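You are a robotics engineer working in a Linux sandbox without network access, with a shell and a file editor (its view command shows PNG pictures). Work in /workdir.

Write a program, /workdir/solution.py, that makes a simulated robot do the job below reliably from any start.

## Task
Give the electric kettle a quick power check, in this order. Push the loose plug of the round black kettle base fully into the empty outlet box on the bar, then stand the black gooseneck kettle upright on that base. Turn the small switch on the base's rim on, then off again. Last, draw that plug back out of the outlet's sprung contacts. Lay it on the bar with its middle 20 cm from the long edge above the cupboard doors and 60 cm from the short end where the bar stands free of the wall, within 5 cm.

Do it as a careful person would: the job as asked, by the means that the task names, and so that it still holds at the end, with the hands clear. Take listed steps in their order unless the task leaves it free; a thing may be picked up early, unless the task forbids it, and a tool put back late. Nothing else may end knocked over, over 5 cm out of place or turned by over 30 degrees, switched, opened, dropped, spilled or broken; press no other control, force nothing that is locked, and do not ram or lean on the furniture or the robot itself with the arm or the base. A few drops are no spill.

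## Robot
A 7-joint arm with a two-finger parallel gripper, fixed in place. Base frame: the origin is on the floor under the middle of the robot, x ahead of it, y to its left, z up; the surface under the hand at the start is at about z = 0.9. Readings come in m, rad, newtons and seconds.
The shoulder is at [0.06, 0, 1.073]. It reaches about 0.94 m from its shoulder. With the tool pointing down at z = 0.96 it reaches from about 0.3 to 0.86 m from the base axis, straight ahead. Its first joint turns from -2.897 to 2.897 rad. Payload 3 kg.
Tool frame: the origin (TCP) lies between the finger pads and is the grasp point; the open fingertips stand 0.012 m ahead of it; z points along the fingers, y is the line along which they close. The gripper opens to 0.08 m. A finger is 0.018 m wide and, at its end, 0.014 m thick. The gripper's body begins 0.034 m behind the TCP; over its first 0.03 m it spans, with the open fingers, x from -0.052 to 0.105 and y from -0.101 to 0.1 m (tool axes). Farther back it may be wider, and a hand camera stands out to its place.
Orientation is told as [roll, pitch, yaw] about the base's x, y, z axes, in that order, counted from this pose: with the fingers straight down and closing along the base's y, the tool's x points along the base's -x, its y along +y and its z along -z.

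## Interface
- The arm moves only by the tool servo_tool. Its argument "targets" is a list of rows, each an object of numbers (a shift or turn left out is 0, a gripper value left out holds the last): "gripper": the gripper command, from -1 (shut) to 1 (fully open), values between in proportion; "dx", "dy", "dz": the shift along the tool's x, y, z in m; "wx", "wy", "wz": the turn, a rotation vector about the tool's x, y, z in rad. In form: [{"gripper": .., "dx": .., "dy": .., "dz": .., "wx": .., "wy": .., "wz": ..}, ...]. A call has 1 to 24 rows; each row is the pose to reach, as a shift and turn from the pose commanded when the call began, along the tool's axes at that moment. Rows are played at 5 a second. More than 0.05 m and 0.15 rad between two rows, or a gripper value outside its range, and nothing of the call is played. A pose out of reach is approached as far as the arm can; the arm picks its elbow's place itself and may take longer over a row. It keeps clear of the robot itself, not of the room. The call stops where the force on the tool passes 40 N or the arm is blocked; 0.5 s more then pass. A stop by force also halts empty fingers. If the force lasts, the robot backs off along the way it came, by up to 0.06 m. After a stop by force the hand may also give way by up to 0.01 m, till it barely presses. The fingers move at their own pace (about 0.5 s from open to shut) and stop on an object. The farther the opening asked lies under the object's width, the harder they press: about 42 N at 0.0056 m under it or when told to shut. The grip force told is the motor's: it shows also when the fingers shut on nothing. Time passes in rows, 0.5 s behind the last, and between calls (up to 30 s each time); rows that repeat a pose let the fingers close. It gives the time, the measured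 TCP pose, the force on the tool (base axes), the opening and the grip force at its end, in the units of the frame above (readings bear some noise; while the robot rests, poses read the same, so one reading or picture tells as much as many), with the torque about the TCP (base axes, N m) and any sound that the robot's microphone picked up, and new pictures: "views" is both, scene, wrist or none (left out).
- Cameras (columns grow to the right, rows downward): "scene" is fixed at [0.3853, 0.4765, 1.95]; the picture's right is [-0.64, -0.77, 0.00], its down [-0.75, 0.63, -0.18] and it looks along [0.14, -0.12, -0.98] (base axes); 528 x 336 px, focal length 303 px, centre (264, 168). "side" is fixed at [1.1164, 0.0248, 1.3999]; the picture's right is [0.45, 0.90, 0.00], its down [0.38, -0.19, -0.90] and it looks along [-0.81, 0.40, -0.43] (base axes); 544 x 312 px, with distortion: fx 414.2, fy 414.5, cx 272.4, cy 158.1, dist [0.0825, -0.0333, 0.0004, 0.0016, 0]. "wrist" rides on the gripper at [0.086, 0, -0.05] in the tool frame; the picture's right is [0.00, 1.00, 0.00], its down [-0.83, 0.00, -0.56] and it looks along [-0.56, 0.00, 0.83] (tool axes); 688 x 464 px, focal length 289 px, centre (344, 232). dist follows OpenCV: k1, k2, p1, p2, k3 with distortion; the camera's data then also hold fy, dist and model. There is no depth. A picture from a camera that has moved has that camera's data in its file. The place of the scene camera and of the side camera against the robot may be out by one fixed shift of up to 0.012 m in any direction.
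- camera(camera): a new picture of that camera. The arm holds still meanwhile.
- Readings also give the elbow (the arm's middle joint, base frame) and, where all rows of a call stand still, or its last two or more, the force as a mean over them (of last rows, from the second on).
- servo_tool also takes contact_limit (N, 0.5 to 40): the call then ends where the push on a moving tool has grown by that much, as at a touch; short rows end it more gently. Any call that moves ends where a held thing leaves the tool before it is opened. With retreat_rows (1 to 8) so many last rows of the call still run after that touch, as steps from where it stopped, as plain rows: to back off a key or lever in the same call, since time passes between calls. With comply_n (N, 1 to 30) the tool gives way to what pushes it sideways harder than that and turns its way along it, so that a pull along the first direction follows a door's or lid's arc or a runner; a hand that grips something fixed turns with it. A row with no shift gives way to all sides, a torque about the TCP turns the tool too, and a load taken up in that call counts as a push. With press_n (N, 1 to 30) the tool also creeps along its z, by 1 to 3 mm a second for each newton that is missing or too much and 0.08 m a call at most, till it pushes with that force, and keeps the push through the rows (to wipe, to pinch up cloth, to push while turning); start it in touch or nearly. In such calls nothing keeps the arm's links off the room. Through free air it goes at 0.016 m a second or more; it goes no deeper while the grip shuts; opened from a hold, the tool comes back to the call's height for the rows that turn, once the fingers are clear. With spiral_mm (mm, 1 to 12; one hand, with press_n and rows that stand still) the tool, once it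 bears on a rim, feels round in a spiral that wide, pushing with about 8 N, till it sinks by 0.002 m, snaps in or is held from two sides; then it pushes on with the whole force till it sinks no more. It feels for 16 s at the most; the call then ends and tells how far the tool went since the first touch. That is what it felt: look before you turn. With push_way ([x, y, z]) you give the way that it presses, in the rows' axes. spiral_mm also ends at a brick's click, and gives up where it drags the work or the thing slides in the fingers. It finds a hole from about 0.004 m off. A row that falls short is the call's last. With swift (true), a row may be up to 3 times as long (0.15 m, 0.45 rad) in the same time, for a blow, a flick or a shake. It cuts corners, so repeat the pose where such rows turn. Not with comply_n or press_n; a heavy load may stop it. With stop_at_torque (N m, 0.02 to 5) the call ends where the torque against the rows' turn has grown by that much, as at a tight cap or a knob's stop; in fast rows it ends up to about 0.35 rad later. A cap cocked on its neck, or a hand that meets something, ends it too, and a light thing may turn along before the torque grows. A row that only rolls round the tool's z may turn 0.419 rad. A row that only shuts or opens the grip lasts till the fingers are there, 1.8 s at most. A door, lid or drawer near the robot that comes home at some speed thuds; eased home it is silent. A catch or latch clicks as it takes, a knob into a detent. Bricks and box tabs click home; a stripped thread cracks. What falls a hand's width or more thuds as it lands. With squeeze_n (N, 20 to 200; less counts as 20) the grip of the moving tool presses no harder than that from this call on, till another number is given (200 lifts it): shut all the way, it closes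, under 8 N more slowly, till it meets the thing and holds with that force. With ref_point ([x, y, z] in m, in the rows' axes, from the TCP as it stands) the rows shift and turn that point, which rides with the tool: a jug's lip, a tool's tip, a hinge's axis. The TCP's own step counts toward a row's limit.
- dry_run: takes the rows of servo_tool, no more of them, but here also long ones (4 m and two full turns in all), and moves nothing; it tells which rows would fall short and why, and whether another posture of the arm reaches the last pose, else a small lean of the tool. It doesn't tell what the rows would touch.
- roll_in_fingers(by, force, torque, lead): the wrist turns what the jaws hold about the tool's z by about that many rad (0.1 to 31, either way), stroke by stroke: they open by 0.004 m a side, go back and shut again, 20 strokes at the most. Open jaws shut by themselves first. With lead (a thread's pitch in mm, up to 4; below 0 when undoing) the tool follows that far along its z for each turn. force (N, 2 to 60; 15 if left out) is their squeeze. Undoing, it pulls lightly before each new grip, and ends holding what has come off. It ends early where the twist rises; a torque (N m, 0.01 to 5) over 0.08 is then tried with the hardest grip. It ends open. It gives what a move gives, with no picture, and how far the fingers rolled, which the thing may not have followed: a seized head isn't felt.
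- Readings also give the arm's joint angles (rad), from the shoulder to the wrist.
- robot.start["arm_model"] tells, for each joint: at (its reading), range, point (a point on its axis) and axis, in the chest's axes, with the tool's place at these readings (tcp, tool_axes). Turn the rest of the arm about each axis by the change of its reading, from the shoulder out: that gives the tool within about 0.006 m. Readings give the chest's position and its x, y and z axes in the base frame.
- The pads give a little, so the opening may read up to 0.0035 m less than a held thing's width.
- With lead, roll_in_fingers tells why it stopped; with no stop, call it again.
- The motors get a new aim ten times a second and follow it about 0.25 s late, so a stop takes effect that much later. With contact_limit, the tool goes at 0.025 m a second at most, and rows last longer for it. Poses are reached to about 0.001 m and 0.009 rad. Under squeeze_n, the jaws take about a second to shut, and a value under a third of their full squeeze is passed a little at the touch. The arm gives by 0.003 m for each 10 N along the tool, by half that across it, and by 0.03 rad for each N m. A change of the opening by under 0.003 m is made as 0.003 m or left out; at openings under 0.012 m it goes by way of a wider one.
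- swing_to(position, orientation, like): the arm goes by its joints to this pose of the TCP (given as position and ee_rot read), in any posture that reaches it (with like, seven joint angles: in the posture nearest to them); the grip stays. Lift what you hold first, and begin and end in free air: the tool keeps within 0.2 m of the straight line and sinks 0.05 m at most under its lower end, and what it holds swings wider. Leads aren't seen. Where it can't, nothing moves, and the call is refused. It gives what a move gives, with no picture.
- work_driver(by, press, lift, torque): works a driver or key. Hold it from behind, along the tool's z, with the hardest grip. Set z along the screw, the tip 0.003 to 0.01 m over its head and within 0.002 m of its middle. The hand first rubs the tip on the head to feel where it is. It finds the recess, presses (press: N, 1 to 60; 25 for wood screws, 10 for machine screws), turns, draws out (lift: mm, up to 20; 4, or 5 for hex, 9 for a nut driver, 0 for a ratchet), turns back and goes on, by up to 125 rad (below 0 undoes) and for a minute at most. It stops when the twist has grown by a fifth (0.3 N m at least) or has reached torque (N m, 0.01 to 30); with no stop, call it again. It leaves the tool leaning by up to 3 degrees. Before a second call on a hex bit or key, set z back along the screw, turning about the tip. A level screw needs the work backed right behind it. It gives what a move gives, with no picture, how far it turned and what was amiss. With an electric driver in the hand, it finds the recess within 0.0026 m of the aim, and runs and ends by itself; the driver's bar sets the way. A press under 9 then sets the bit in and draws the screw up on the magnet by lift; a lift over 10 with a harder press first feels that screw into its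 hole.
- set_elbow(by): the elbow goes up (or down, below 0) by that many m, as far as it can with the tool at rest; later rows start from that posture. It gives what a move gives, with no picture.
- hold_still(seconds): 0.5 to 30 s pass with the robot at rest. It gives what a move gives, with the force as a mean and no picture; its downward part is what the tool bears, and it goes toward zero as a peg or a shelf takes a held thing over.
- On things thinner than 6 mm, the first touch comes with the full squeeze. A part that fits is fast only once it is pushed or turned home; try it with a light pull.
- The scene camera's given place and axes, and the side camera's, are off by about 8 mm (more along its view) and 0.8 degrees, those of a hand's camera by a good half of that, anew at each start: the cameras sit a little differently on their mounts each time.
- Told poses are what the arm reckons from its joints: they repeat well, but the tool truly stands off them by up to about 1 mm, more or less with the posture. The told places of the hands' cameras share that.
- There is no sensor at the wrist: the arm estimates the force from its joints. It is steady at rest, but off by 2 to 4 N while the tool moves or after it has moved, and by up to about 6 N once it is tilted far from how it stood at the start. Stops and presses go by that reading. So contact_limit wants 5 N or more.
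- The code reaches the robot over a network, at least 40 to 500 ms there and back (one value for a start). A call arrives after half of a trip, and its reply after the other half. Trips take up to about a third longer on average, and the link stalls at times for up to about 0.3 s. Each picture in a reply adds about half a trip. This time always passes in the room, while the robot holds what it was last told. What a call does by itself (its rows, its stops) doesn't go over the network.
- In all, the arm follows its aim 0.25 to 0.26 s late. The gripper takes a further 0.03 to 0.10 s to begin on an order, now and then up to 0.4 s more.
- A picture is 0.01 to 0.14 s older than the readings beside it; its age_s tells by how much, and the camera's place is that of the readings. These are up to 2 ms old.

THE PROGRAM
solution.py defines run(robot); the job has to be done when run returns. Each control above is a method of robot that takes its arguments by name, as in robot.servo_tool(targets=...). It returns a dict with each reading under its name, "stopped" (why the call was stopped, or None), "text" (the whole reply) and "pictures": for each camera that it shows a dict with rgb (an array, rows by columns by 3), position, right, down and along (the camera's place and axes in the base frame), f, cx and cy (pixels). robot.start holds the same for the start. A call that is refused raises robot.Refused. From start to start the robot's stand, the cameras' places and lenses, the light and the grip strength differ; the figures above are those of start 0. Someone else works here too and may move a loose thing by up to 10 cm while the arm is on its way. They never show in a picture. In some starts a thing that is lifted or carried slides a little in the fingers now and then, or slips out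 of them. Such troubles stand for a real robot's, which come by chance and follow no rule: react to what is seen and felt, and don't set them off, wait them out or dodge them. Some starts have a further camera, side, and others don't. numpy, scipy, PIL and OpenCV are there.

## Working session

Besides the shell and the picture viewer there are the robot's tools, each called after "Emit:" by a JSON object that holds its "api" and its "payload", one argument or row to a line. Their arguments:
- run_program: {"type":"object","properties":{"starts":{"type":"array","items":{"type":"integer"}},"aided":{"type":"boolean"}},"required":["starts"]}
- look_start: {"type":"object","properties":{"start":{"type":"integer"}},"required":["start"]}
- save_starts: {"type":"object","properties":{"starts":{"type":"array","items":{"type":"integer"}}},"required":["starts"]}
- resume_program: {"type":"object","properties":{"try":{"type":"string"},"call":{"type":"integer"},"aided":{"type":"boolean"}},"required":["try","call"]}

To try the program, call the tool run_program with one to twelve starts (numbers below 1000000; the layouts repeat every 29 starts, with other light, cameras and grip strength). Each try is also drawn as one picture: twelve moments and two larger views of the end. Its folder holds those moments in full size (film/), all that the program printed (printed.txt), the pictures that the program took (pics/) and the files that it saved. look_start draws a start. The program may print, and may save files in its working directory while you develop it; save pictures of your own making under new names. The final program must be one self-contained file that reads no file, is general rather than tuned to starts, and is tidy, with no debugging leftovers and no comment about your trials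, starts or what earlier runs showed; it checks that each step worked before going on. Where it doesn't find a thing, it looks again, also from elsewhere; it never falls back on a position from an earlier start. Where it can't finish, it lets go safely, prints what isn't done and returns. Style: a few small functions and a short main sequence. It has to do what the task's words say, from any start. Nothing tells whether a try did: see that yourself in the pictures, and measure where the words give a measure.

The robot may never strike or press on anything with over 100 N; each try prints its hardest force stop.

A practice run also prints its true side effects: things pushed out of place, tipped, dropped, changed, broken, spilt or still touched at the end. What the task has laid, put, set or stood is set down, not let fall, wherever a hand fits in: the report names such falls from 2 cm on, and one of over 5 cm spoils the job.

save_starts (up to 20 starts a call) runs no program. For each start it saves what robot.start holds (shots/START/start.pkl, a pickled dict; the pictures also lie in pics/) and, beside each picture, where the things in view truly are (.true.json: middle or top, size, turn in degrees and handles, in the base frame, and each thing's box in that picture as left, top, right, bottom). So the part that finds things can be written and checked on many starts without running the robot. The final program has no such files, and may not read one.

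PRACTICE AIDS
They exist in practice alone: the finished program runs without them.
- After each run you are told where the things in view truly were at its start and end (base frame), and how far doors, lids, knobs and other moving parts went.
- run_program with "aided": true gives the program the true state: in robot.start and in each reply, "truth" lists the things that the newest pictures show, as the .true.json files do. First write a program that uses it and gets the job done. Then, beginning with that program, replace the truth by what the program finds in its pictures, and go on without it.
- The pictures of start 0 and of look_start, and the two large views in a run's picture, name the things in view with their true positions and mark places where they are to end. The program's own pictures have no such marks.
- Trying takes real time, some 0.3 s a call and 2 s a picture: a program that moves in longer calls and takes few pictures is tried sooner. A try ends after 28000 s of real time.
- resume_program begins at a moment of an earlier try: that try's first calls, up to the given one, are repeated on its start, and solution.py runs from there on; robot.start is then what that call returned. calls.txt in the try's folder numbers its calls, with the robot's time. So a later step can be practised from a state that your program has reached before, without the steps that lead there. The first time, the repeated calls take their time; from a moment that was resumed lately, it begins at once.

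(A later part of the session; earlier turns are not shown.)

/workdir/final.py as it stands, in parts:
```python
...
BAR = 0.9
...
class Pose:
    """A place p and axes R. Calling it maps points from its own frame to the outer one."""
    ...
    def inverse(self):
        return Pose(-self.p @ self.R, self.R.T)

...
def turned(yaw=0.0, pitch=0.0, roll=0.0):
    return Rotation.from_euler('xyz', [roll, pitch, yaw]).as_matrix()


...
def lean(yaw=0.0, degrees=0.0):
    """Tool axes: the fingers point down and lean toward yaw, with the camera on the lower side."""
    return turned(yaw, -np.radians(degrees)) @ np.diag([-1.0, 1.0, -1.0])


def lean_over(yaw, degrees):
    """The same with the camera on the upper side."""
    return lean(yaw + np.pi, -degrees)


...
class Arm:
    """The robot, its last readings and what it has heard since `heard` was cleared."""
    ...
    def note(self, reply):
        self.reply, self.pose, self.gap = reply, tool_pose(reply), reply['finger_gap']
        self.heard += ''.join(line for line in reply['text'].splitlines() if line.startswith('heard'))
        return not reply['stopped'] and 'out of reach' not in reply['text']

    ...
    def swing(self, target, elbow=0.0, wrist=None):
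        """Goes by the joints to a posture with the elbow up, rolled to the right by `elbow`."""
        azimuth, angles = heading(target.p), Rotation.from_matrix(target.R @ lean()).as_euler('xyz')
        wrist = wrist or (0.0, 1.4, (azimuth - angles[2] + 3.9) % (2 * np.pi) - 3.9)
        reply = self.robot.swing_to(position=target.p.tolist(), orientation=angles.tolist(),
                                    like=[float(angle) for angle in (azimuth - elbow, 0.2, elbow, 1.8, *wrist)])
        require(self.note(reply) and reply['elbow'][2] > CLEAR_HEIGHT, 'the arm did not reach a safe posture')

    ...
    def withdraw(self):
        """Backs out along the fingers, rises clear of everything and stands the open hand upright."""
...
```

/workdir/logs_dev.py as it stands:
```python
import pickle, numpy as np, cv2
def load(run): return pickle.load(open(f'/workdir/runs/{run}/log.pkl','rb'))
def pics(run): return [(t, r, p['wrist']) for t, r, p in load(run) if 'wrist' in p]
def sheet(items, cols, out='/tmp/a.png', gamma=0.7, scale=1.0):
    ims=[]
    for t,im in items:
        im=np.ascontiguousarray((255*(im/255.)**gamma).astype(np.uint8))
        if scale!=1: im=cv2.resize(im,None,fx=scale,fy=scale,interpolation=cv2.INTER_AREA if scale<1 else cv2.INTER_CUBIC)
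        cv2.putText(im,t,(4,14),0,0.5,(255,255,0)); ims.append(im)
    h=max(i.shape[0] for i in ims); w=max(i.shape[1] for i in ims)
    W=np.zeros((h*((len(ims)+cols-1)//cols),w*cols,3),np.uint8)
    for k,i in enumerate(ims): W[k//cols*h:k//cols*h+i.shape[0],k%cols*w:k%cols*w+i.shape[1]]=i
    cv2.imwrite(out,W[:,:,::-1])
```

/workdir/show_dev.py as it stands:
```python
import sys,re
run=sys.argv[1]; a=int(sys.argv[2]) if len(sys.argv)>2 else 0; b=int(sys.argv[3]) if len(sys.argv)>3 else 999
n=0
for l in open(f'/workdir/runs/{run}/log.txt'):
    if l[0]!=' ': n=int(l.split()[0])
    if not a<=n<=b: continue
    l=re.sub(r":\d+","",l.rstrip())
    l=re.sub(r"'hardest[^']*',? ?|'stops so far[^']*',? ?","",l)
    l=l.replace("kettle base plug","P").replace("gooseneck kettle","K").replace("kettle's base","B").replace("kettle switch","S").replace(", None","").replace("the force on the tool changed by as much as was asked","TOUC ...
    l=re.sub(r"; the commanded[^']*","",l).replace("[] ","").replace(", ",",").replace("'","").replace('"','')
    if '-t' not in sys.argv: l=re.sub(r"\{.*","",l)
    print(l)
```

View /workdir/runs/023_start22/film.png

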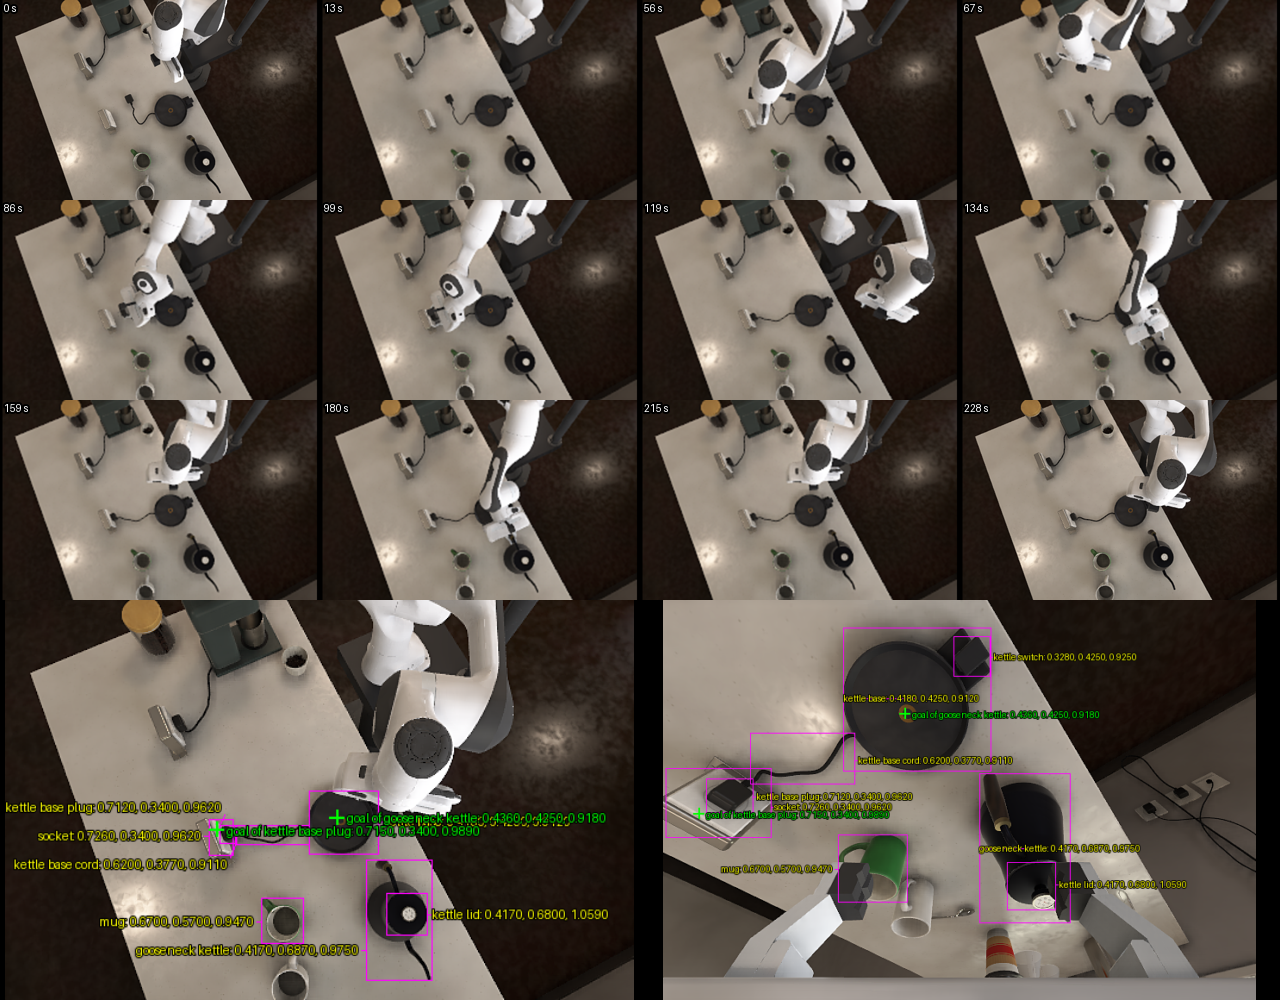

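```bash
cd /workdir && cat > /tmp/t5.py <<'EOF'
from logs_dev import *
from final import *
import glob,os
np.set_printoptions(precision=1,suppress=True,linewidth=200)
for d in sorted(glob.glob('runs/019_*')+glob.glob('runs/021_*')+glob.glob('runs/023_*')):
    L=load(os.path.basename(d))
    for i,(t,r,p) in enumerate(L):
        if 'grasp' in t and 'shut' in t and 'kettle' in t:
            K=lambda r:next((x for x in r.get('truth',[]) if x['name']=='gooseneck kettle'),None)
            b=L[i-1][1]; k=K(b); 
            foot=Pose(k['centre'],turned(np.radians(k['yaw'])))@Pose((-0.007,0,-0.075))
            rel=foot.inverse()(b['position'])*1e3
            ks=[(L[j][1]['force'][2],K(L[j][1])['tilt'],L[j][1]['grip_force'],L[j][1]['ft_torque'][0]) for j in range(i+1,min(i+8,len(L))) if L[j][2] and 'hold_k' in L[j][0]]
            print(d[5:].ljust(12),i+1,'rel',rel,'dt %.1f'%(r['time']-b['time']),'F0',b['force'][2],'T0',b['ft_torque'][0],'Fs',r['force'],'gap',r['finger_gap'],'gf',r['grip_force'],bool(r['stopped']),ks)
EOF
python /tmp/t5.py; python - <<'EOF'
from logs_dev import *
L=load('023_start22')
print(L[78][1]['text']); print(L[57][1]['text'])
sheet([(str(i+1),L[i][2]['wrist']['rgb']) for i in (54,56,59,75,77,80)],3)
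EOF
```

```text
019_start12  59 rel [-87.6  -0.7  98.4] dt 1.9 F0 0.3 T0 -0.16 Fs [-1.9, -2.4, -0.1] gap 0.0 gf 28.8 False [(-14.3, 0, 29.4, -1.15), (-12.5, 0, 29.1, -1.28), (-13.4, 1, 29.3, -1.26)]
019_start14  59 rel [-88.1  -0.3  96.9] dt 2.3 F0 1.9 T0 -0.22 Fs [-0.3, -2.4, 1.4] gap 0.0 gf 27.5 False [(-11.3, 1, 28.8, -1.34), (-9.8, 0, 28.6, -1.33), (-10.7, 2, 28.7, -1.32)]
019_start15  59 rel [-89.8   0.2  97.5] dt 2.2 F0 -0.7 T0 -0.09 Fs [1.9, 1.0, -1.3] gap 0.0 gf 22.3 False [(-14.2, 2, 23.5, -0.75), (-13.3, 0, 23.7, -1.01), (-14.1, 1, 22.7, -0.92)]
019_start16  59 rel [-88.4   0.8  98.1] dt 2.0 F0 0.9 T0 0.08 Fs [2.6, -3.5, 1.9] gap 0.0 gf 27.7 False [(-10.7, 2, 27.6, -0.99), (-11.0, 0, 28.3, -1.08), (-8.7, 1, 28.2, -1.35)]
019_start17  59 rel [-87.9   1.5  96.5] dt 1.9 F0 4.1 T0 -0.46 Fs [2.6, -3.0, 4.9] gap 0.0 gf 24.0 False [(-9.3, 2, 25.2, -1.24), (-9.3, 1, 25.1, -1.49), (-7.9, 1, 25.4, -1.6)]
019_start18  59 rel [-89.2   0.7  97.2] dt 1.9 F0 -4.3 T0 0.46 Fs [7.8, 0.4, -4.1] gap 0.0 gf 33.7 False [(-17.5, 0, 33.2, -0.62), (-16.5, 0, 33.1, -0.62), (-15.9, 1, 33.3, -0.59)]
021_start10  59 rel [-88.4  -0.6  96.4] dt 1.9 F0 3.5 T0 -0.31 Fs [1.9, -0.2, 3.2] gap 0.0 gf 25.0 False [(-9.6, 2, 26.8, -1.26), (-9.6, 1, 26.6, -1.4), (-10.1, 1, 26.3, -1.19)]
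021_start8   59 rel [-88.2  -0.1  97.2] dt 2.0 F0 0.5 T0 -0.22 Fs [-1.8, -2.3, 1.1] gap 0.0 gf 36.1 False [(-11.3, 0, 36.4, -1.05), (-13.5, 0, 36.3, -1.13), (-12.1, 1, 36.4, -1.17)]
023_start19  82 rel [-88.5   0.9  96.6] dt 2.2 F0 -1.2 T0 -0.07 Fs [-2.6, 1.0, -0.4] gap 0.0 gf 34.6 False [(-12.9, 1, 35.1, -1.04), (-14.0, 1, 34.8, -0.86), (-13.5, 1, 34.7, -0.87)]
023_start20  120 rel [-88.7  -0.2  96.9] dt 1.8 F0 2.4 T0 0.16 Fs [-1.2, -2.1, 3.0] gap 0.0 gf 21.6 False [(-11.6, 2, 23.2, -0.7), (-10.5, 0, 22.7, -0.82), (-9.5, 1, 22.9, -0.83)]
023_start22  59 rel [-89.3   0.5  97.6] dt 6.3 F0 6.7 T0 -0.67 Fs [3.0, -3.1, 6.6] gap 0.0 gf 19.9 False [(-5.7, 2, 20.7, -2.06)]
023_start22  80 rel [-89.6   0.   97.6] dt 1.3 F0 6.0 T0 -0.8 Fs [0.5, -0.2, 6.0] gap 0.0 gf 0.1 True [(-0.9, 5, 0.3, -0.63)]
023_start23  59 rel [-88.    0.2  97.6] dt 1.8 F0 -2.3 T0 0.23 Fs [1.2, -3.7, -0.9] gap 0.0 gf 27.4 False [(-14.1, 1, 28.4, -0.88), (-13.4, 0, 28.4, -1.02), (-13.0, 1, 28.5, -0.98)]
023_start24  28 rel [-89.1  -0.6  97.9] dt 2.2 F0 0.4 T0 0.03 Fs [1.7, -1.9, 0.4] gap 0.0 gf 24.5 False [(-12.3, 2, 25.3, -0.88), (-13.9, 0, 25.4, -0.82)]
023_start24  86 rel [-88.4   0.4  97.8] dt 2.3 F0 -0.7 T0 0.12 Fs [1.7, -0.3, 0.3] gap 0.0 gf 33.8 False [(-12.6, 0, 34.3, -1.0), (-11.6, 1, 34.4, -1.05), (-11.8, 1, 34.0, -1.12)]
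023_start25  28 rel [-89.9   1.4  98.2] dt 1.8 F0 -2.8 T0 0.36 Fs [1.9, 0.3, -3.8] gap 0.0 gf 35.0 False [(-16.7, 0, 34.9, -0.48), (-15.1, 0, 35.6, -0.61)]
023_start25  86 rel [-89.2   0.5  98. ] dt 1.8 F0 -0.1 T0 0.27 Fs [2.2, -1.1, 0.6] gap 0.0 gf 30.4 False [(-17.9, 1, 31.4, -0.39), (-15.5, 1, 31.5, -0.71), (-13.7, 1, 32.0, -0.87)]
023_start26  28 rel [-89.4  -0.1  97.8] dt 1.9 F0 -3.4 T0 -0.05 Fs [3.3, -0.7, -2.9] gap 0.0 gf 29.3 False [(-15.2, 2, 29.7, -1.01), (-16.2, 0, 30.1, -0.92)]
023_start26  97 rel [-88.7  -0.7  98.4] dt 1.8 F0 -2.7 T0 -0.06 Fs [2.7, 0.0, -2.5] gap 0.0 gf 26.6 False [(-15.4, 1, 27.5, -1.02), (-15.9, 5, 31.3, -0.98), (-18.1, 1, 31.2, -0.84)]
time: 179.0
position: [0.4166, 0.6035, 0.9976]
ee_rot: [0.002, 1.393, -1.602]
force: [2.3, -0.4, 6.0]
mean force: [2.33, -0.38, 5.98]
ft_torque: [-0.8, -0.02, 0.22]
finger_gap: 0.08
grip_force: 0.1
joint angles: [0.904, 0.382, 0.035, 2.016, 2.278, 0.817, 0.539]
elbow: [0.1779, 0.155, 1.335]
joints allow a turn about the tool's z of: [1.571, -4.887]
chest position: [0.0002, -0.0001, 1.073]
chest axes: [[1.0, 0.0, 0.0], [0.0, 1.0, 0.0], [0.0, 0.0, 1.0]]
time: 135.2
position: [0.4195, 0.6107, 0.9976]
ee_rot: [-0.028, 1.4, -1.59]
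force: [1.7, -2.5, 6.7]
mean force: [1.72, -2.53, 6.71]
ft_torque: [-0.67, 0.03, 0.36]
finger_gap: 0.08
grip_force: 0.0
joint angles: [0.871, 0.408, 0.063, 1.983, 2.215, 0.836, 0.574]
elbow: [0.1859, 0.157, 1.33]
joints allow a turn about the tool's z of: [1.571, -4.363]
chest position: [0.0002, -0.0001, 1.073]
chest axes: [[1.0, 0.0, 0.0], [0.0, 1.0, 0.0], [0.0, 0.0, 1.0]]Traceback (most recent call last):
  File "<stdin>", line 4, in <module>
KeyError: 'wrist'
```

View /tmp/a.png

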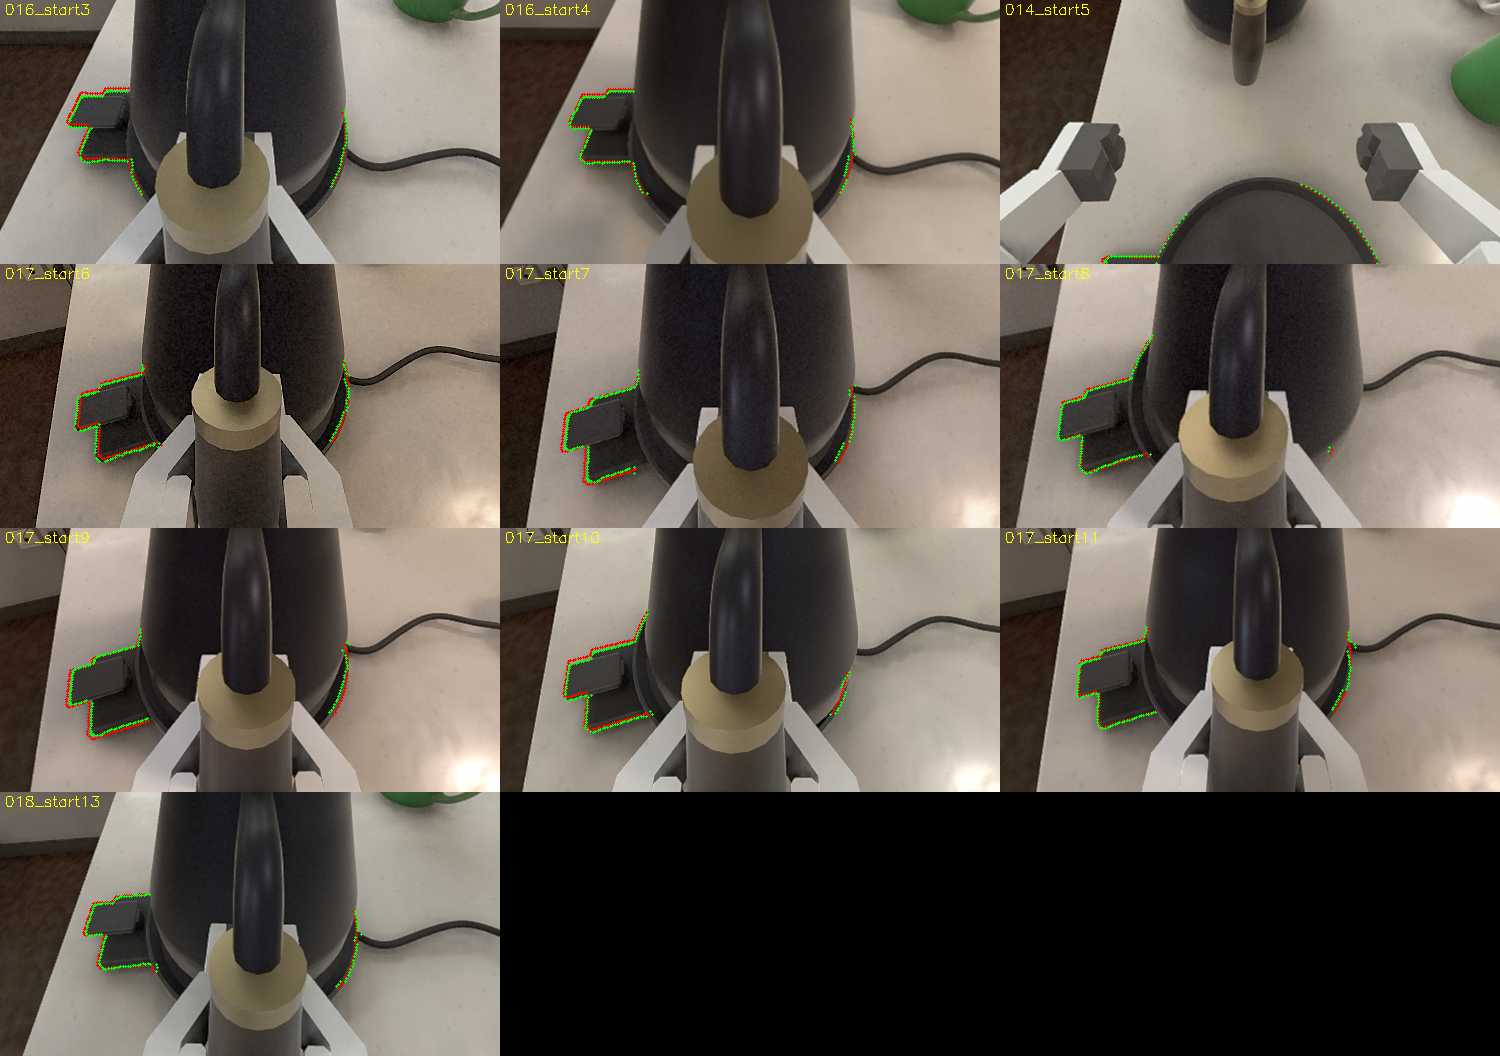

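```bash
cd /workdir && python - <<'EOF'
from logs_dev import *
L=load('023_start22')
print(L[79][1]['text']); print(L[58][1]['text'])
sheet([(str(i),L[i][2]['wrist']['rgb']) for i in (55,57,60,76,78,81)],3,out='/tmp/b.png',scale=0.8)
EOF
python show_dev.py 023_start20 28 85 -t | cut -c1-260 | grep -v look_at
```

```text
time: 180.3
position: [0.417, 0.6038, 0.9974]
ee_rot: [0.016, 1.4, -1.585]
force: [0.5, -0.2, 6.0]
mean force: [2.27, -0.59, 6.05]
ft_torque: [-0.92, 0.05, 0.19]
finger_gap: 0.0
grip_force: 0.1
joint angles: [0.902, 0.384, 0.035, 2.016, 2.281, 0.826, 0.534]
elbow: [0.1792, 0.155, 1.335]
joints allow a turn about the tool's z of: [1.571, -4.887]
chest position: [0.0002, -0.0001, 1.073]
chest axes: [[1.0, 0.0, 0.0], [0.0, 1.0, 0.0], [0.0, 0.0, 1.0]]
stops so far: 1, the hardest at 40 N
stopped in row 2: the force on the tool passed its limit at 40 N (the readings are from after the stop); the commanded pose is now the measured one
time: 141.5
position: [0.4198, 0.6104, 0.9977]
ee_rot: [-0.021, 1.398, -1.583]
force: [3.0, -3.1, 6.6]
mean force: [2.85, -3.01, 6.65]
ft_torque: [-0.76, -0.09, 0.29]
finger_gap: 0.0
grip_force: 19.9
joint angles: [0.871, 0.408, 0.063, 1.983, 2.215, 0.834, 0.572]
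elbow: [0.1852, 0.157, 1.33]
joints allow a turn about the tool's z of: [1.571, -4.363]
chest position: [0.0002, -0.0001, 1.073]
chest axes: [[1.0, 0.0, 0.0], [0.0, 1.0, 0.0], [0.0, 0.0, 1.0]]
28 78.7 plug_in/take_plug/grasp [0.5999,0.3317,0.9367] [0.002,-0.525,1.565] F [-0.2,-0.8,2.0] 0.036 q [0.1,0.37,0.4,2.05,0.61,0.59,-1.58]
29 80.0 plug_in/take_plug/move [0.5994,0.332,0.9613] [0.0,-0.523,1.566] F [-0.9,0.1,-1.5] 0.036 q [0.1,0.33,0.4,2.04,0.59,0.63,-1.55]
30 82.4 plug_in/carry/move [0.6233,0.3603,0.9766] [0.0,-0.004,2.351] F [1.7,0.6,-0.7] 0.036 q [0.32,0.47,0.29,1.68,-0.15,1.01,-1.69]
31 84.2 plug_in/carry/stay [0.6234,0.3602,0.9765] [0.0,-0.004,2.349] F [1.0,0.7,-0.2] 0.0519 q [0.32,0.47,0.29,1.68,-0.15,1.01,-1.69]
32 85.0 plug_in/carry/view [0.6234,0.3602,0.9765] [0.0,-0.004,2.349] F [1.0,0.7,-0.2] 0.0519 q [0.32,0.47,0.29,1.68,-0.15,1.01,-1.69] {P: ([0.618,0.325,0.921],-171.0,6),K: ([0.42,0.757,0.975],90.0,0),B: ([0.435,0.475,0.918],90.0),S: ([0.327,0.475,0.925],-0.0)}
33 86.6 plug_in/carry/shut [0.6234,0.3602,0.9765] [0.0,-0.004,2.349] F [1.1,0.7,-0.2] 0.0 q [0.32,0.47,0.29,1.68,-0.15,1.01,-1.69]
34 87.6 plug_in/carry/move [0.6228,0.3616,0.976] [0.0,-0.004,2.351] F [0.7,0.5,0.2] 0.0 q [0.32,0.47,0.29,1.68,-0.15,1.01,-1.69]
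35 90.3 plug_in/carry/move [0.6461,0.3908,0.9618] [-0.005,1.051,3.135] F [-0.7,0.1,1.5] 0.0 q [0.73,0.44,-0.11,1.91,-1.81,0.53,-0.9]
36 91.9 let_go/open/stay [0.646,0.3909,0.9618] [-0.005,1.051,3.135] F [-0.8,0.1,1.6] 0.08 q [0.73,0.44,-0.11,1.91,-1.81,0.53,-0.9]
37 93.0 let_go/withdraw/move [0.5941,0.3898,0.9919] [-0.005,1.051,3.135] F [0.2,-0.5,1.3] 0.08 q [0.78,0.28,-0.08,2.07,-1.77,0.59,-0.92]
38 95.0 let_go/withdraw/move [0.5848,0.3853,1.2] [0.007,0.789,-3.134] F [-0.4,-0.2,0.2] 0.08 q [0.71,-0.01,-0.0,1.96,-0.8,0.7,-1.94]
39 96.3 let_go/withdraw/open [0.5849,0.3852,1.1997] [0.007,0.791,-3.134] F [-0.3,-0.3,0.2] 0.08 q [0.71,-0.01,-0.0,1.96,-0.8,0.7,-1.94]
40 99.7 let_go/withdraw/swing [0.5018,0.3292,1.2002] [0.003,-0.002,0.581] F [1.5,-0.4,-0.8] 0.08 q [0.64,-0.04,0.0,1.78,0.0,1.4,0.06]
41 101.3 plug_in/take_plug/locate [0.4941,0.3198,1.1601] [-0.002,-0.007,0.103] F [0.5,0.6,0.5] 0.08 q [0.62,-0.08,0.02,1.93,-0.0,1.28,0.53]
42 102.0 plug_in/take_plug/locate [0.4941,0.3198,1.1599] [-0.002,-0.007,0.105] F [0.6,0.6,0.5] 0.08 q [0.62,-0.08,0.02,1.93,-0.0,1.28,0.53] {P: ([0.618,0.325,0.921],-171.0,6),K: ([0.42,0.757,0.975],90.0,0),B: ([0.435,0.475,0.918],90.0),S: ([0.327,0.475,0.925],
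43 104.3 plug_in/take_plug/locate [0.534,0.247,1.1602] [-0.002,-0.012,0.904] F [-1.2,0.7,-1.9] 0.08 q [0.56,-0.09,-0.08,1.95,-0.0,1.27,-0.42]
44 105.0 plug_in/take_plug/locate [0.5341,0.2469,1.1603] [-0.002,-0.012,0.902] F [-1.1,0.7,-1.9] 0.08 q [0.56,-0.09,-0.08,1.95,-0.0,1.27,-0.42] {P: ([0.618,0.325,0.921],-171.0,6),K: ([0.42,0.757,0.975],90.0,0),B: ([0.435,0.475,0.918],90.0),S: ([0.327,0.475,0.9
45 107.3 plug_in/take_plug/open [0.534,0.2469,1.1603] [-0.002,-0.012,0.902] F [-1.2,0.6,-1.9] 0.0641 q [0.56,-0.09,-0.08,1.95,-0.0,1.27,-0.42]
46 109.3 plug_in/take_plug/swing [0.6263,0.2852,1.1699] [0.002,-0.176,1.735] F [-0.5,-0.6,-0.3] 0.0641 q [0.16,0.21,0.3,1.57,0.11,1.32,-1.32]
47 111.4 plug_in/take_plug/grasp [0.6239,0.2936,1.0081] [0.005,-0.435,1.732] F [-1.5,-0.6,-0.2] 0.0641 q [0.08,0.3,0.33,1.9,0.42,0.9,-1.59]
48 112.2 plug_in/take_plug/grasp [0.6239,0.2937,1.0083] [0.004,-0.435,1.732] F [-1.4,-0.6,-0.4] 0.0641 q [0.08,0.3,0.33,1.9,0.42,0.9,-1.59] {P: ([0.618,0.325,0.921],-171.0,6),K: ([0.42,0.757,0.975],90.0,0),B: ([0.435,0.475,0.918],90.0),S: ([0.327,0.475,0.925],
49 116.3 plug_in/take_plug/grasp [0.6179,0.3269,0.936] [-0.004,-0.44,1.721] F [-1.2,-1.4,1.5] 0.0641 q [0.13,0.43,0.35,1.93,0.43,0.71,-1.59]
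50 117.0 plug_in/take_plug/grasp [0.6179,0.3269,0.9362] [-0.004,-0.44,1.721] F [-1.2,-1.3,1.5] 0.0641 q [0.13,0.43,0.35,1.93,0.43,0.71,-1.59] {P: ([0.618,0.325,0.921],-171.0,6),K: ([0.42,0.757,0.975],90.0,0),B: ([0.435,0.475,0.918],90.0),S: ([0.327,0.475,0.925
51 118.7 plug_in/take_plug/grasp [0.6179,0.3269,0.9361] [-0.004,-0.44,1.721] F [-1.3,-1.4,1.4] 0.036 q [0.13,0.43,0.35,1.93,0.43,0.71,-1.59]
52 120.0 plug_in/take_plug/move [0.6184,0.3267,0.9606] [-0.004,-0.44,1.721] F [-0.7,-0.8,-1.8] 0.036 q [0.13,0.39,0.35,1.92,0.42,0.76,-1.57]
53 121.1 plug_in/carry/carry_plug [0.6182,0.331,0.9672] [-0.05,-0.379,1.836] F [-1.3,0.3,3.5] 0.036 [stopped in row 3: the force on the tool passed its limit at 60 N (the readings are from after the stop); the c] q [0.15,0.39,0.34,1.9,0.34,0.78,-1.59]
54 123.2 let_go/try_move [0.6189,0.3301,0.9546] [-0.049,-0.379,1.831] F [-5.1,-2.4,-0.6] 0.036 [stopped in row 5: TOUCH] q [0.15,0.4,0.34,1.91,0.34,0.75,-1.6]
55 125.0 let_go/open/stay [0.619,0.3301,0.9541] [-0.052,-0.379,1.831] F [-0.5,-0.7,-2.0] 0.06 q [0.15,0.4,0.34,1.92,0.34,0.74,-1.6]
56 126.1 let_go/withdraw/move [0.6225,0.3094,1.0101] [-0.033,-0.379,1.833] F [0.1,0.2,-1.1] 0.06 q [0.11,0.31,0.34,1.88,0.34,0.9,-1.6]
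57 127.9 let_go/withdraw/move [0.6225,0.3102,1.2005] [-0.024,-0.265,1.831] F [0.8,-1.0,-0.3] 0.06 q [0.14,0.22,0.33,1.5,0.19,1.36,-1.4]
58 129.3 let_go/withdraw/open [0.6225,0.3102,1.2004] [-0.025,-0.267,1.831] F [0.8,-1.0,-0.4] 0.08 q [0.14,0.22,0.33,1.5,0.19,1.36,-1.4]
59 132.0 let_go/withdraw/swing [0.5366,0.2669,1.2] [-0.002,0.0,0.457] F [-0.3,0.4,0.7] 0.08 q [0.22,-0.05,0.29,1.8,0.01,1.4,0.04]
60 133.3 plug_in/take_plug/locate [0.5052,0.3164,1.1605] [0.0,-0.035,0.089] F [0.6,0.0,1.0] 0.08 q [0.26,-0.08,0.36,1.93,0.01,1.25,0.52]
61 134.1 plug_in/take_plug/locate [0.5052,0.3166,1.1606] [0.002,-0.033,0.091] F [0.5,0.0,1.1] 0.08 q [0.26,-0.08,0.36,1.93,0.01,1.25,0.52] {P: ([0.611,0.329,0.921],-175.0,4),K: ([0.42,0.757,0.975],90.0,0),B: ([0.435,0.475,0.918],90.0),S: ([0.327,0.475,0.925],-
62 136.3 plug_in/take_plug/locate [0.5457,0.2381,1.1592] [0.003,-0.035,0.885] F [-0.2,1.0,-0.4] 0.08 q [0.21,-0.09,0.23,1.95,0.04,1.25,-0.46]
63 137.0 plug_in/take_plug/locate [0.5456,0.2383,1.1593] [0.003,-0.035,0.885] F [-0.1,1.0,-0.4] 0.08 q [0.21,-0.09,0.23,1.95,0.04,1.25,-0.46] {P: ([0.611,0.329,0.921],-175.0,4),K: ([0.42,0.757,0.975],90.0,0),B: ([0.435,0.475,0.918],90.0),S: ([0.327,0.475,0.925
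64 139.3 plug_in/take_plug/open [0.5456,0.2383,1.1592] [0.003,-0.035,0.883] F [-0.1,1.0,-0.5] 0.0641 q [0.21,-0.09,0.23,1.95,0.04,1.25,-0.46]
65 141.2 plug_in/take_plug/swing [0.6184,0.2852,1.1699] [0.005,-0.171,1.67] F [0.0,-0.5,0.4] 0.0641 q [0.11,0.18,0.35,1.61,0.1,1.3,-1.24]
66 143.3 plug_in/take_plug/grasp [0.6175,0.2947,1.0071] [0.028,-0.471,1.655] F [-1.1,-1.0,0.2] 0.0641 q [0.03,0.29,0.39,1.94,0.47,0.86,-1.56]
67 144.1 plug_in/take_plug/grasp [0.6175,0.2948,1.0074] [0.028,-0.471,1.655] F [-1.1,-0.9,0.3] 0.0641 q [0.03,0.28,0.39,1.94,0.47,0.87,-1.56] {P: ([0.611,0.329,0.921],-175.0,4),K: ([0.42,0.757,0.975],90.0,0),B: ([0.435,0.475,0.918],90.0),S: ([0.327,0.475,0.925
68 148.2 plug_in/take_plug/grasp [0.6109,0.3301,0.9364] [0.0,-0.473,1.667] F [-0.9,-1.6,0.0] 0.0641 q [0.09,0.42,0.4,1.97,0.47,0.66,-1.57]
69 148.9 plug_in/take_plug/grasp [0.611,0.3299,0.9365] [-0.002,-0.473,1.667] F [-0.9,-1.5,0.0] 0.0641 q [0.09,0.41,0.4,1.97,0.47,0.66,-1.57] {P: ([0.611,0.329,0.921],-175.0,4),K: ([0.42,0.757,0.975],90.0,0),B: ([0.435,0.475,0.918],90.0),S: ([0.327,0.475,0.925]
70 150.6 plug_in/take_plug/grasp [0.611,0.33,0.9364] [0.0,-0.473,1.667] F [-0.8,-1.4,0.0] 0.036 q [0.09,0.42,0.4,1.97,0.47,0.66,-1.57]
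71 151.9 plug_in/take_plug/move [0.6109,0.33,0.9607] [0.0,-0.473,1.667] F [-1.0,0.0,-1.8] 0.036 q [0.08,0.37,0.41,1.97,0.46,0.71,-1.55]
72 153.2 plug_in/carry/carry_plug [0.6171,0.3389,0.9662] [-0.045,-0.312,1.916] F [-0.9,-0.3,0.0] 0.036 [stopped in row 4: the force on the tool passed its limit at 72 N (the readings are from after the stop); the c] q [0.16,0.41,0.36,1.86,0.22,0.82,-1.57]
73 154.5 let_go/try_move [0.6171,0.3391,0.963] [-0.066,-0.313,1.916] F [-1.2,-0.2,-0.2] 0.036 [stopped in row 4: TOUCH] q [0.15,0.4,0.37,1.88,0.23,0.78,-1.57]
74 155.9 let_go/open/stay [0.6165,0.3386,0.9638] [-0.058,-0.314,1.919] F [-4.3,-1.5,2.1] 0.06 q [0.15,0.4,0.37,1.88,0.23,0.8,-1.58]
75 157.0 let_go/withdraw/move [0.6208,0.3203,1.0197] [-0.047,-0.316,1.918] F [-0.7,-0.9,0.3] 0.06 q [0.11,0.32,0.37,1.84,0.24,0.93,-1.59]
76 158.8 let_go/withdraw/move [0.6202,0.3204,1.1996] [-0.037,-0.223,1.913] F [-0.4,-0.2,0.1] 0.06 q [0.14,0.24,0.37,1.47,0.13,1.38,-1.44]
77 160.2 let_go/withdraw/open [0.6202,0.3204,1.1996] [-0.037,-0.223,1.913] F [-0.4,-0.2,0.0] 0.08 q [0.14,0.24,0.37,1.47,0.13,1.38,-1.44]
78 162.9 let_go/withdraw/swing [0.533,0.2749,1.2002] [0.003,-0.005,0.476] F [0.9,0.6,-0.6] 0.08 q [0.21,-0.06,0.3,1.8,0.02,1.39,0.04]
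79 164.3 plug_in/take_plug/locate [0.4998,0.3193,1.16] [-0.007,-0.023,0.097] F [0.7,-0.1,0.6] 0.08 q [0.25,-0.08,0.37,1.92,0.01,1.27,0.52]
80 165.0 plug_in/take_plug/locate [0.5,0.3191,1.1599] [-0.007,-0.021,0.098] F [0.8,-0.1,0.5] 0.08 q [0.25,-0.07,0.37,1.92,0.01,1.27,0.52] {P: ([0.608,0.327,0.921],-176.0,4),K: ([0.42,0.757,0.975],90.0,0),B: ([0.435,0.475,0.918],90.0),S: ([0.327,0.475,0.925],-0
81 167.2 plug_in/take_plug/locate [0.5418,0.2427,1.1597] [0.002,-0.03,0.89] F [0.1,0.0,-0.4] 0.08 q [0.21,-0.09,0.25,1.95,0.04,1.26,-0.45]
82 168.0 plug_in/take_plug/locate [0.5417,0.2429,1.1598] [0.001,-0.03,0.889] F [0.2,0.0,-0.4] 0.08 q [0.21,-0.09,0.25,1.95,0.04,1.26,-0.45] {P: ([0.608,0.327,0.921],-176.0,4),K: ([0.42,0.757,0.975],90.0,0),B: ([0.435,0.475,0.918],90.0),S: ([0.327,0.475,0.925],
83 170.4 plug_in/take_plug/open [0.5417,0.2429,1.1598] [0.001,-0.03,0.889] F [0.1,0.0,-0.4] 0.0641 q [0.21,-0.09,0.25,1.95,0.04,1.26,-0.45]
84 172.2 plug_in/take_plug/swing [0.6133,0.2827,1.1694] [-0.002,-0.175,1.656] F [-0.4,-0.5,0.4] 0.0641 q [0.11,0.16,0.34,1.65,0.12,1.28,-1.24]
85 174.3 plug_in/take_plug/grasp [0.6119,0.2913,1.0077] [0.014,-0.471,1.646] F [-1.5,-0.9,1.1] 0.0641 q [0.04,0.26,0.38,1.98,0.49,0.84,-1.57]
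```

View /tmp/b.png

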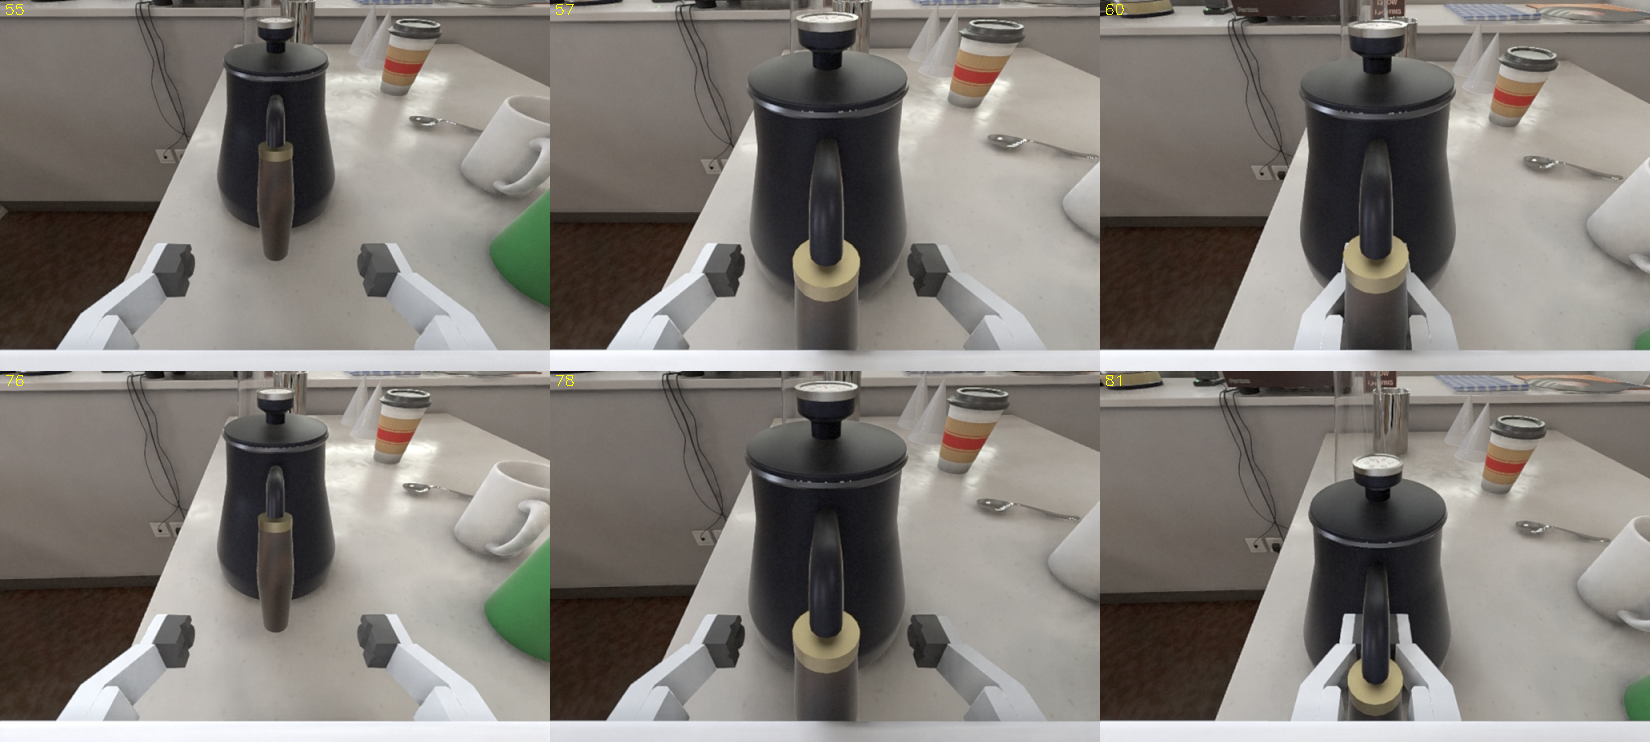

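```bash
cd /workdir && sed -n 93,99p runs/023_start22/calls.txt; python show_dev.py 023_start26 60 100 -t | cut -c1-250 | sed -n '1,40p' | grep -v "look_at.*{" | cut -c1-170; cat sim_dev.py | head -60
cat > /tmp/probe.py <<'EOF'

def run(robot):
    arm = Arm(robot)
    home, q0 = arm.pose, list(arm.reply['joint angles'])
    def back():
        arm.note(robot.swing_to(position=home.p.tolist(), orientation=Rotation.from_matrix(home.R @ lean()).as_euler('xyz').tolist(), like=q0))
    def attempt(name, target, **kw):
        try:
            arm.swing(target, **kw); print(name, 'ok', np.round(arm.reply['joint angles'], 2).tolist(), arm.reply['elbow'][2])
        except (Setback, robot.Refused) as e:
            print(name, 'NO', str(e)[:60]); return
        try: back()
        except robot.Refused: print('   no way back'); arm.withdraw(); back()
    for x, y, yaw in ((0.417, 0.68, 83), (0.42, 0.70, 70), (0.42, 0.70, 110), (0.38, 0.79, 110), (0.52, 0.70, 90), (0.42, 0.60, 90), (0.36, 0.65, 90)):
        K = Pose((x, y, BAR), turned(np.radians(yaw)))
        print('kettle', x, y, yaw)
        attempt('  as is   ', K @ Pose((-0.22, 0, 0.25), lean_over(0, 65)), wrist=(2.0, 0.9, 0.55))
        attempt('  lean 80 ', K @ Pose((-0.19, 0, 0.25), lean_over(0, 80)), wrist=(2.0, 0.9, 0.55))
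        attempt('  elbow-.4', K @ Pose((-0.22, 0, 0.25), lean_over(0, 65)), elbow=-0.4, wrist=(2.0, 0.9, 0.55))
        attempt('  elbow+.4', K @ Pose((-0.22, 0, 0.25), lean_over(0, 65)), elbow=0.4, wrist=(2.0, 0.9, 0.55))
EOF
cat final.py /tmp/probe.py > solution.py
```

```text
93 201.5 s servo_tool
94 203.8 s servo_tool
95 204.6 s servo_tool
96 207.0 s servo_tool
97 208.2 s servo_tool
98 209.8 s swing_to
99 211.7 s servo_tool
60 142.4 plug_in/move/try_move [0.6824,0.3393,0.9775] [-0.003,1.03,-3.139] F [0.9,1.9,-2.3] 0.06 q [0.6,0.42,-0.1,1.9,-1.86,0.43,-0.94]
61 143.2 plug_in/view/stay [0.6825,0.3393,0.9774] [-0.003,1.03,-3.139] F [0.7,2.0,-2.6] 0.06 q [0.6,0.42,-0.1,1.9,-1.86,0.43,-0.94] {P: ([0.712,0.34,0.962],-90.0,90),K: (
62 144.5 let_go/withdraw/move [0.6312,0.3386,1.008] [-0.003,1.03,-3.139] F [0.5,0.8,-4.2] 0.06 q [0.64,0.26,-0.08,2.06,-1.82,0.47,-0.96]
63 146.3 let_go/withdraw/move [0.6171,0.3319,1.2001] [-0.002,0.773,3.142] F [0.5,1.6,-2.1] 0.06 q [0.59,-0.03,-0.0,2.0,-0.73,0.62,-2.07]
64 147.6 let_go/withdraw/open [0.6171,0.332,1.2] [0.0,0.766,-3.141] F [0.5,1.9,-2.8] 0.08 q [0.59,-0.03,-0.0,1.99,-0.71,0.63,-2.08]
65 151.2 let_go/withdraw/swing [0.5284,0.2834,1.2001] [0.0,0.002,0.494] F [2.1,1.0,0.1] 0.08 q [0.52,-0.05,0.02,1.79,0.0,1.4,0.05]
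66 153.2 stand_kettle/locate/look_at [0.3577,0.3953,1.1594] [-0.004,0.124,0.373] F [3.0,0.2,0.4] 0.08 q [0.66,-0.14,0.23,1.98,0.09,1.41,0.49]
68 156.2 stand_kettle/locate/look_at [0.4026,0.3479,1.1604] [0.002,0.124,1.171] F [0.0,0.5,0.0] 0.08 q [0.65,-0.16,0.15,1.99,-0.02,1.42,-0.37]
70 160.1 stand_kettle/locate/look_at [0.2396,0.5686,1.1593] [0.0,-0.243,0.635] F [1.7,2.4,-0.4] 0.08 q [0.81,-0.01,0.49,1.9,-0.17,1.06,0.74]
72 163.2 stand_kettle/locate/look_at [0.3893,0.4787,1.1599] [0.002,-0.239,1.428] F [1.1,0.4,0.3] 0.08 q [0.67,-0.07,0.26,1.97,0.15,1.03,-0.56]
74 167.3 stand_kettle/locate/look_at [0.473,0.3702,1.2605] [0.0,-0.237,1.73] F [2.4,0.9,0.3] 0.08 q [0.56,-0.09,0.09,1.72,0.22,1.4,-1.1]
76 170.1 stand_kettle/locate/look_at [0.2482,0.4142,1.2598] [0.002,-0.241,1.03] F [1.9,1.2,-0.3] 0.08 q [0.69,-0.51,0.36,2.13,0.18,1.26,-0.04]
78 173.0 stand_kettle/locate/look_at [0.1054,0.5929,1.2593] [-0.005,-0.237,0.328] F [1.3,0.5,-0.6] 0.08 q [0.63,0.13,1.01,1.52,-0.34,1.5,1.32]
80 180.9 let_go/withdraw/move [0.1052,0.5928,1.2591] [-0.002,-0.168,0.328] F [3.4,-0.4,0.3] 0.08 q [0.63,0.15,1.01,1.49,-0.29,1.52,1.31]
81 182.1 let_go/withdraw/open [0.1052,0.5927,1.2591] [-0.002,-0.168,0.328] F [3.4,-0.2,0.2] 0.08 q [0.63,0.15,1.01,1.49,-0.29,1.52,1.31]
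82 184.5 let_go/withdraw/swing [0.1046,0.591,1.2593] [-0.002,0.001,1.396] F [3.5,-0.5,-1.9] 0.08 q [1.46,0.13,0.04,1.42,-0.01,1.59,0.1]
83 187.3 stand_kettle/locate/look_at [0.3583,0.3929,1.1588] [0.002,0.126,0.37] F [2.6,0.2,1.1] 0.08 q [1.2,-0.15,-0.28,1.99,0.03,1.4,0.55]
85 190.3 stand_kettle/locate/look_at [0.4048,0.3466,1.1604] [0.0,0.129,1.166] F [-0.8,0.1,1.4] 0.08 q [1.18,-0.16,-0.34,1.99,-0.1,1.43,-0.31]
87 194.4 stand_kettle/locate/look_at [0.1652,0.6021,1.1609] [0.003,-0.347,0.724] F [2.8,-1.9,-1.0] 0.08 q [1.34,0.0,0.11,1.92,-0.27,0.98,0.85]
89 197.4 stand_kettle/locate/look_at [0.3669,0.5068,1.1599] [0.005,-0.349,1.524] F [1.3,0.2,0.8] 0.08 q [1.15,-0.07,-0.16,2.01,0.21,0.91,-0.64]
91 202.7 stand_kettle/swing [0.4585,0.5848,1.1495] [-0.003,1.135,-1.206] F [3.6,1.6,-3.3] 0.08 q [1.23,0.31,-0.5,1.74,1.44,1.13,1.26]
92 204.7 stand_kettle/grasp/move [0.441,0.6328,1.0117] [0.004,1.394,-1.203] F [5.6,1.8,-5.0] 0.08 q [1.14,0.58,-0.37,1.75,1.89,1.24,0.87]
93 205.4 stand_kettle/grasp/view [0.4409,0.6328,1.0119] [0.002,1.394,-1.204] F [5.5,1.9,-4.8] 0.08 q [1.14,0.58,-0.37,1.75,1.89,1.24,0.87] {P: ([0.712,0.34,0.962],-90.0,9
94 209.8 stand_kettle/grasp/move [0.4117,0.7079,0.9982] [0.0,1.394,-1.206] F [3.2,0.7,-2.4] 0.08 q [1.18,0.71,-0.3,1.56,1.94,1.12,0.92]
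95 210.6 stand_kettle/grasp/view [0.4119,0.7079,0.9984] [0.002,1.394,-1.204] F [3.3,0.5,-2.7] 0.08 q [1.18,0.71,-0.3,1.56,1.94,1.12,0.92] {P: ([0.712,0.34,0.962],-90.0,90
96 212.4 stand_kettle/grasp/shut [0.412,0.7076,0.9985] [-0.002,1.391,-1.206] F [2.7,0.0,-2.5] 0.0 q [1.18,0.71,-0.3,1.56,1.94,1.12,0.92]
97 214.1 stand_kettle/hold_kettle_over/move [0.4116,0.707,1.0362] [0.019,1.395,-1.187] F [4.5,0.6,-15.3] 0.0 q [1.2,0.65,-0.33,1.57,1.92,1.12,0.97]
98 215.6 stand_kettle/hold_kettle_over/view [0.4118,0.7072,1.0371] [0.004,1.4,-1.202] F [2.6,2.2,-15.4] 0.0 q [1.2,0.65,-0.33,1.57,1.92,1.12,0.97] {P: ([0.712,0.34,0.962]
   in_hand kettle [-0.3 -1.5 -1.6] [-0.6  1.9  0.2] 0.72
from col_dev import *
import final as F
np.set_printoptions(precision=2,suppress=True,linewidth=200)
def jac(q):
    p,R=fk(q); J=np.zeros((6,7))
    for i in range(7):
        d=np.zeros(7); d[i]=1e-5; p2,R2=fk(q+d); J[:,i]=np.r_[p2-p,Rot.from_matrix(R2@R.T).as_rotvec()]/1e-5
    return p,R,J
def servo(q,target,n=30):
    q=np.array(q,float); p,R=fk(q); s=F.Pose(p,R); t=s.twist_to(target)
    for k in list(range(1,n+1))+[n]*3:
        g=s.moved(t*k/n); p,R,J=jac(q); e=np.r_[g.p-p,Rot.from_matrix(g.R@R.T).as_rotvec()]
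        q=q+J.T@np.linalg.solve(J@J.T+1e-5*np.eye(6),e)
    return q
def low(q): return min((c[2]-r-0.9,n) for n,c,r in spheres(q) if n in('l5','l6','el'))
if __name__=='__main__':
    for q,p,real in (([0.504,0.475,-0.033,1.653,0.016,1.011,-2.044],[0.705,0.34,0.967],[1.244,0.726,-0.937,1.768,-1.677,0.045,-0.759]),
                 ([0.87,0.48,-0.34,1.68,0.18,1.01,-1.89],[0.645,0.391,0.962],[1.64,0.94,-1.26,1.97,-1.0,-0.11,-1.14]),
                 ([1.05,0.64,-0.73,1.57,0.47,1.11,-2.15],[0.696,0.3415,0.967],[1.49,0.94,-1.07,2.04,0.08,-0.24,-2.23])):
        r=servo(q,F.Pose(p,F.lean_over(0,60))); print(r,np.array(real),low(r),low(np.array(real)))
    for dx,dy in((0,0),(.05,0),(0,.05)):
      o=np.array([dx,dy,0])
      for q3 in(-.3,0,.3,.6,.9):
        R=F.lean(np.pi/2,0); p=o+[0.6,0.23,1.16]; az=np.arctan2(p[1],p[0])
        q,e=ik(p,R,np.array([az-q3,0.2,q3,1.8,0,1.4,-1.1]),{2:q3})
        out=[]
        for t in (F.Pose(o+[.6,.24,1.005],F.lean(np.pi/2,30)),F.Pose(o+[.6,.28,.9365],F.lean(np.pi/2,30)),F.Pose(o+[.6,.28,.96],F.lean(np.pi/2,30)),F.Pose(o+[.623,.31,.976],F.lean(.75*np.pi,0)),F.Pose(o+[.646,.34,.962],F.lean_over(0,60)),F.Pose(o+[.70,.34,.962],F.lean_over(0,60))):
            q=servo(q,t,15); out.append(q)
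        print(dx,dy,q3,'grasp',out[1],'mid',out[3],'front',out[4],'%.3f'%low(out[4])[0])
```

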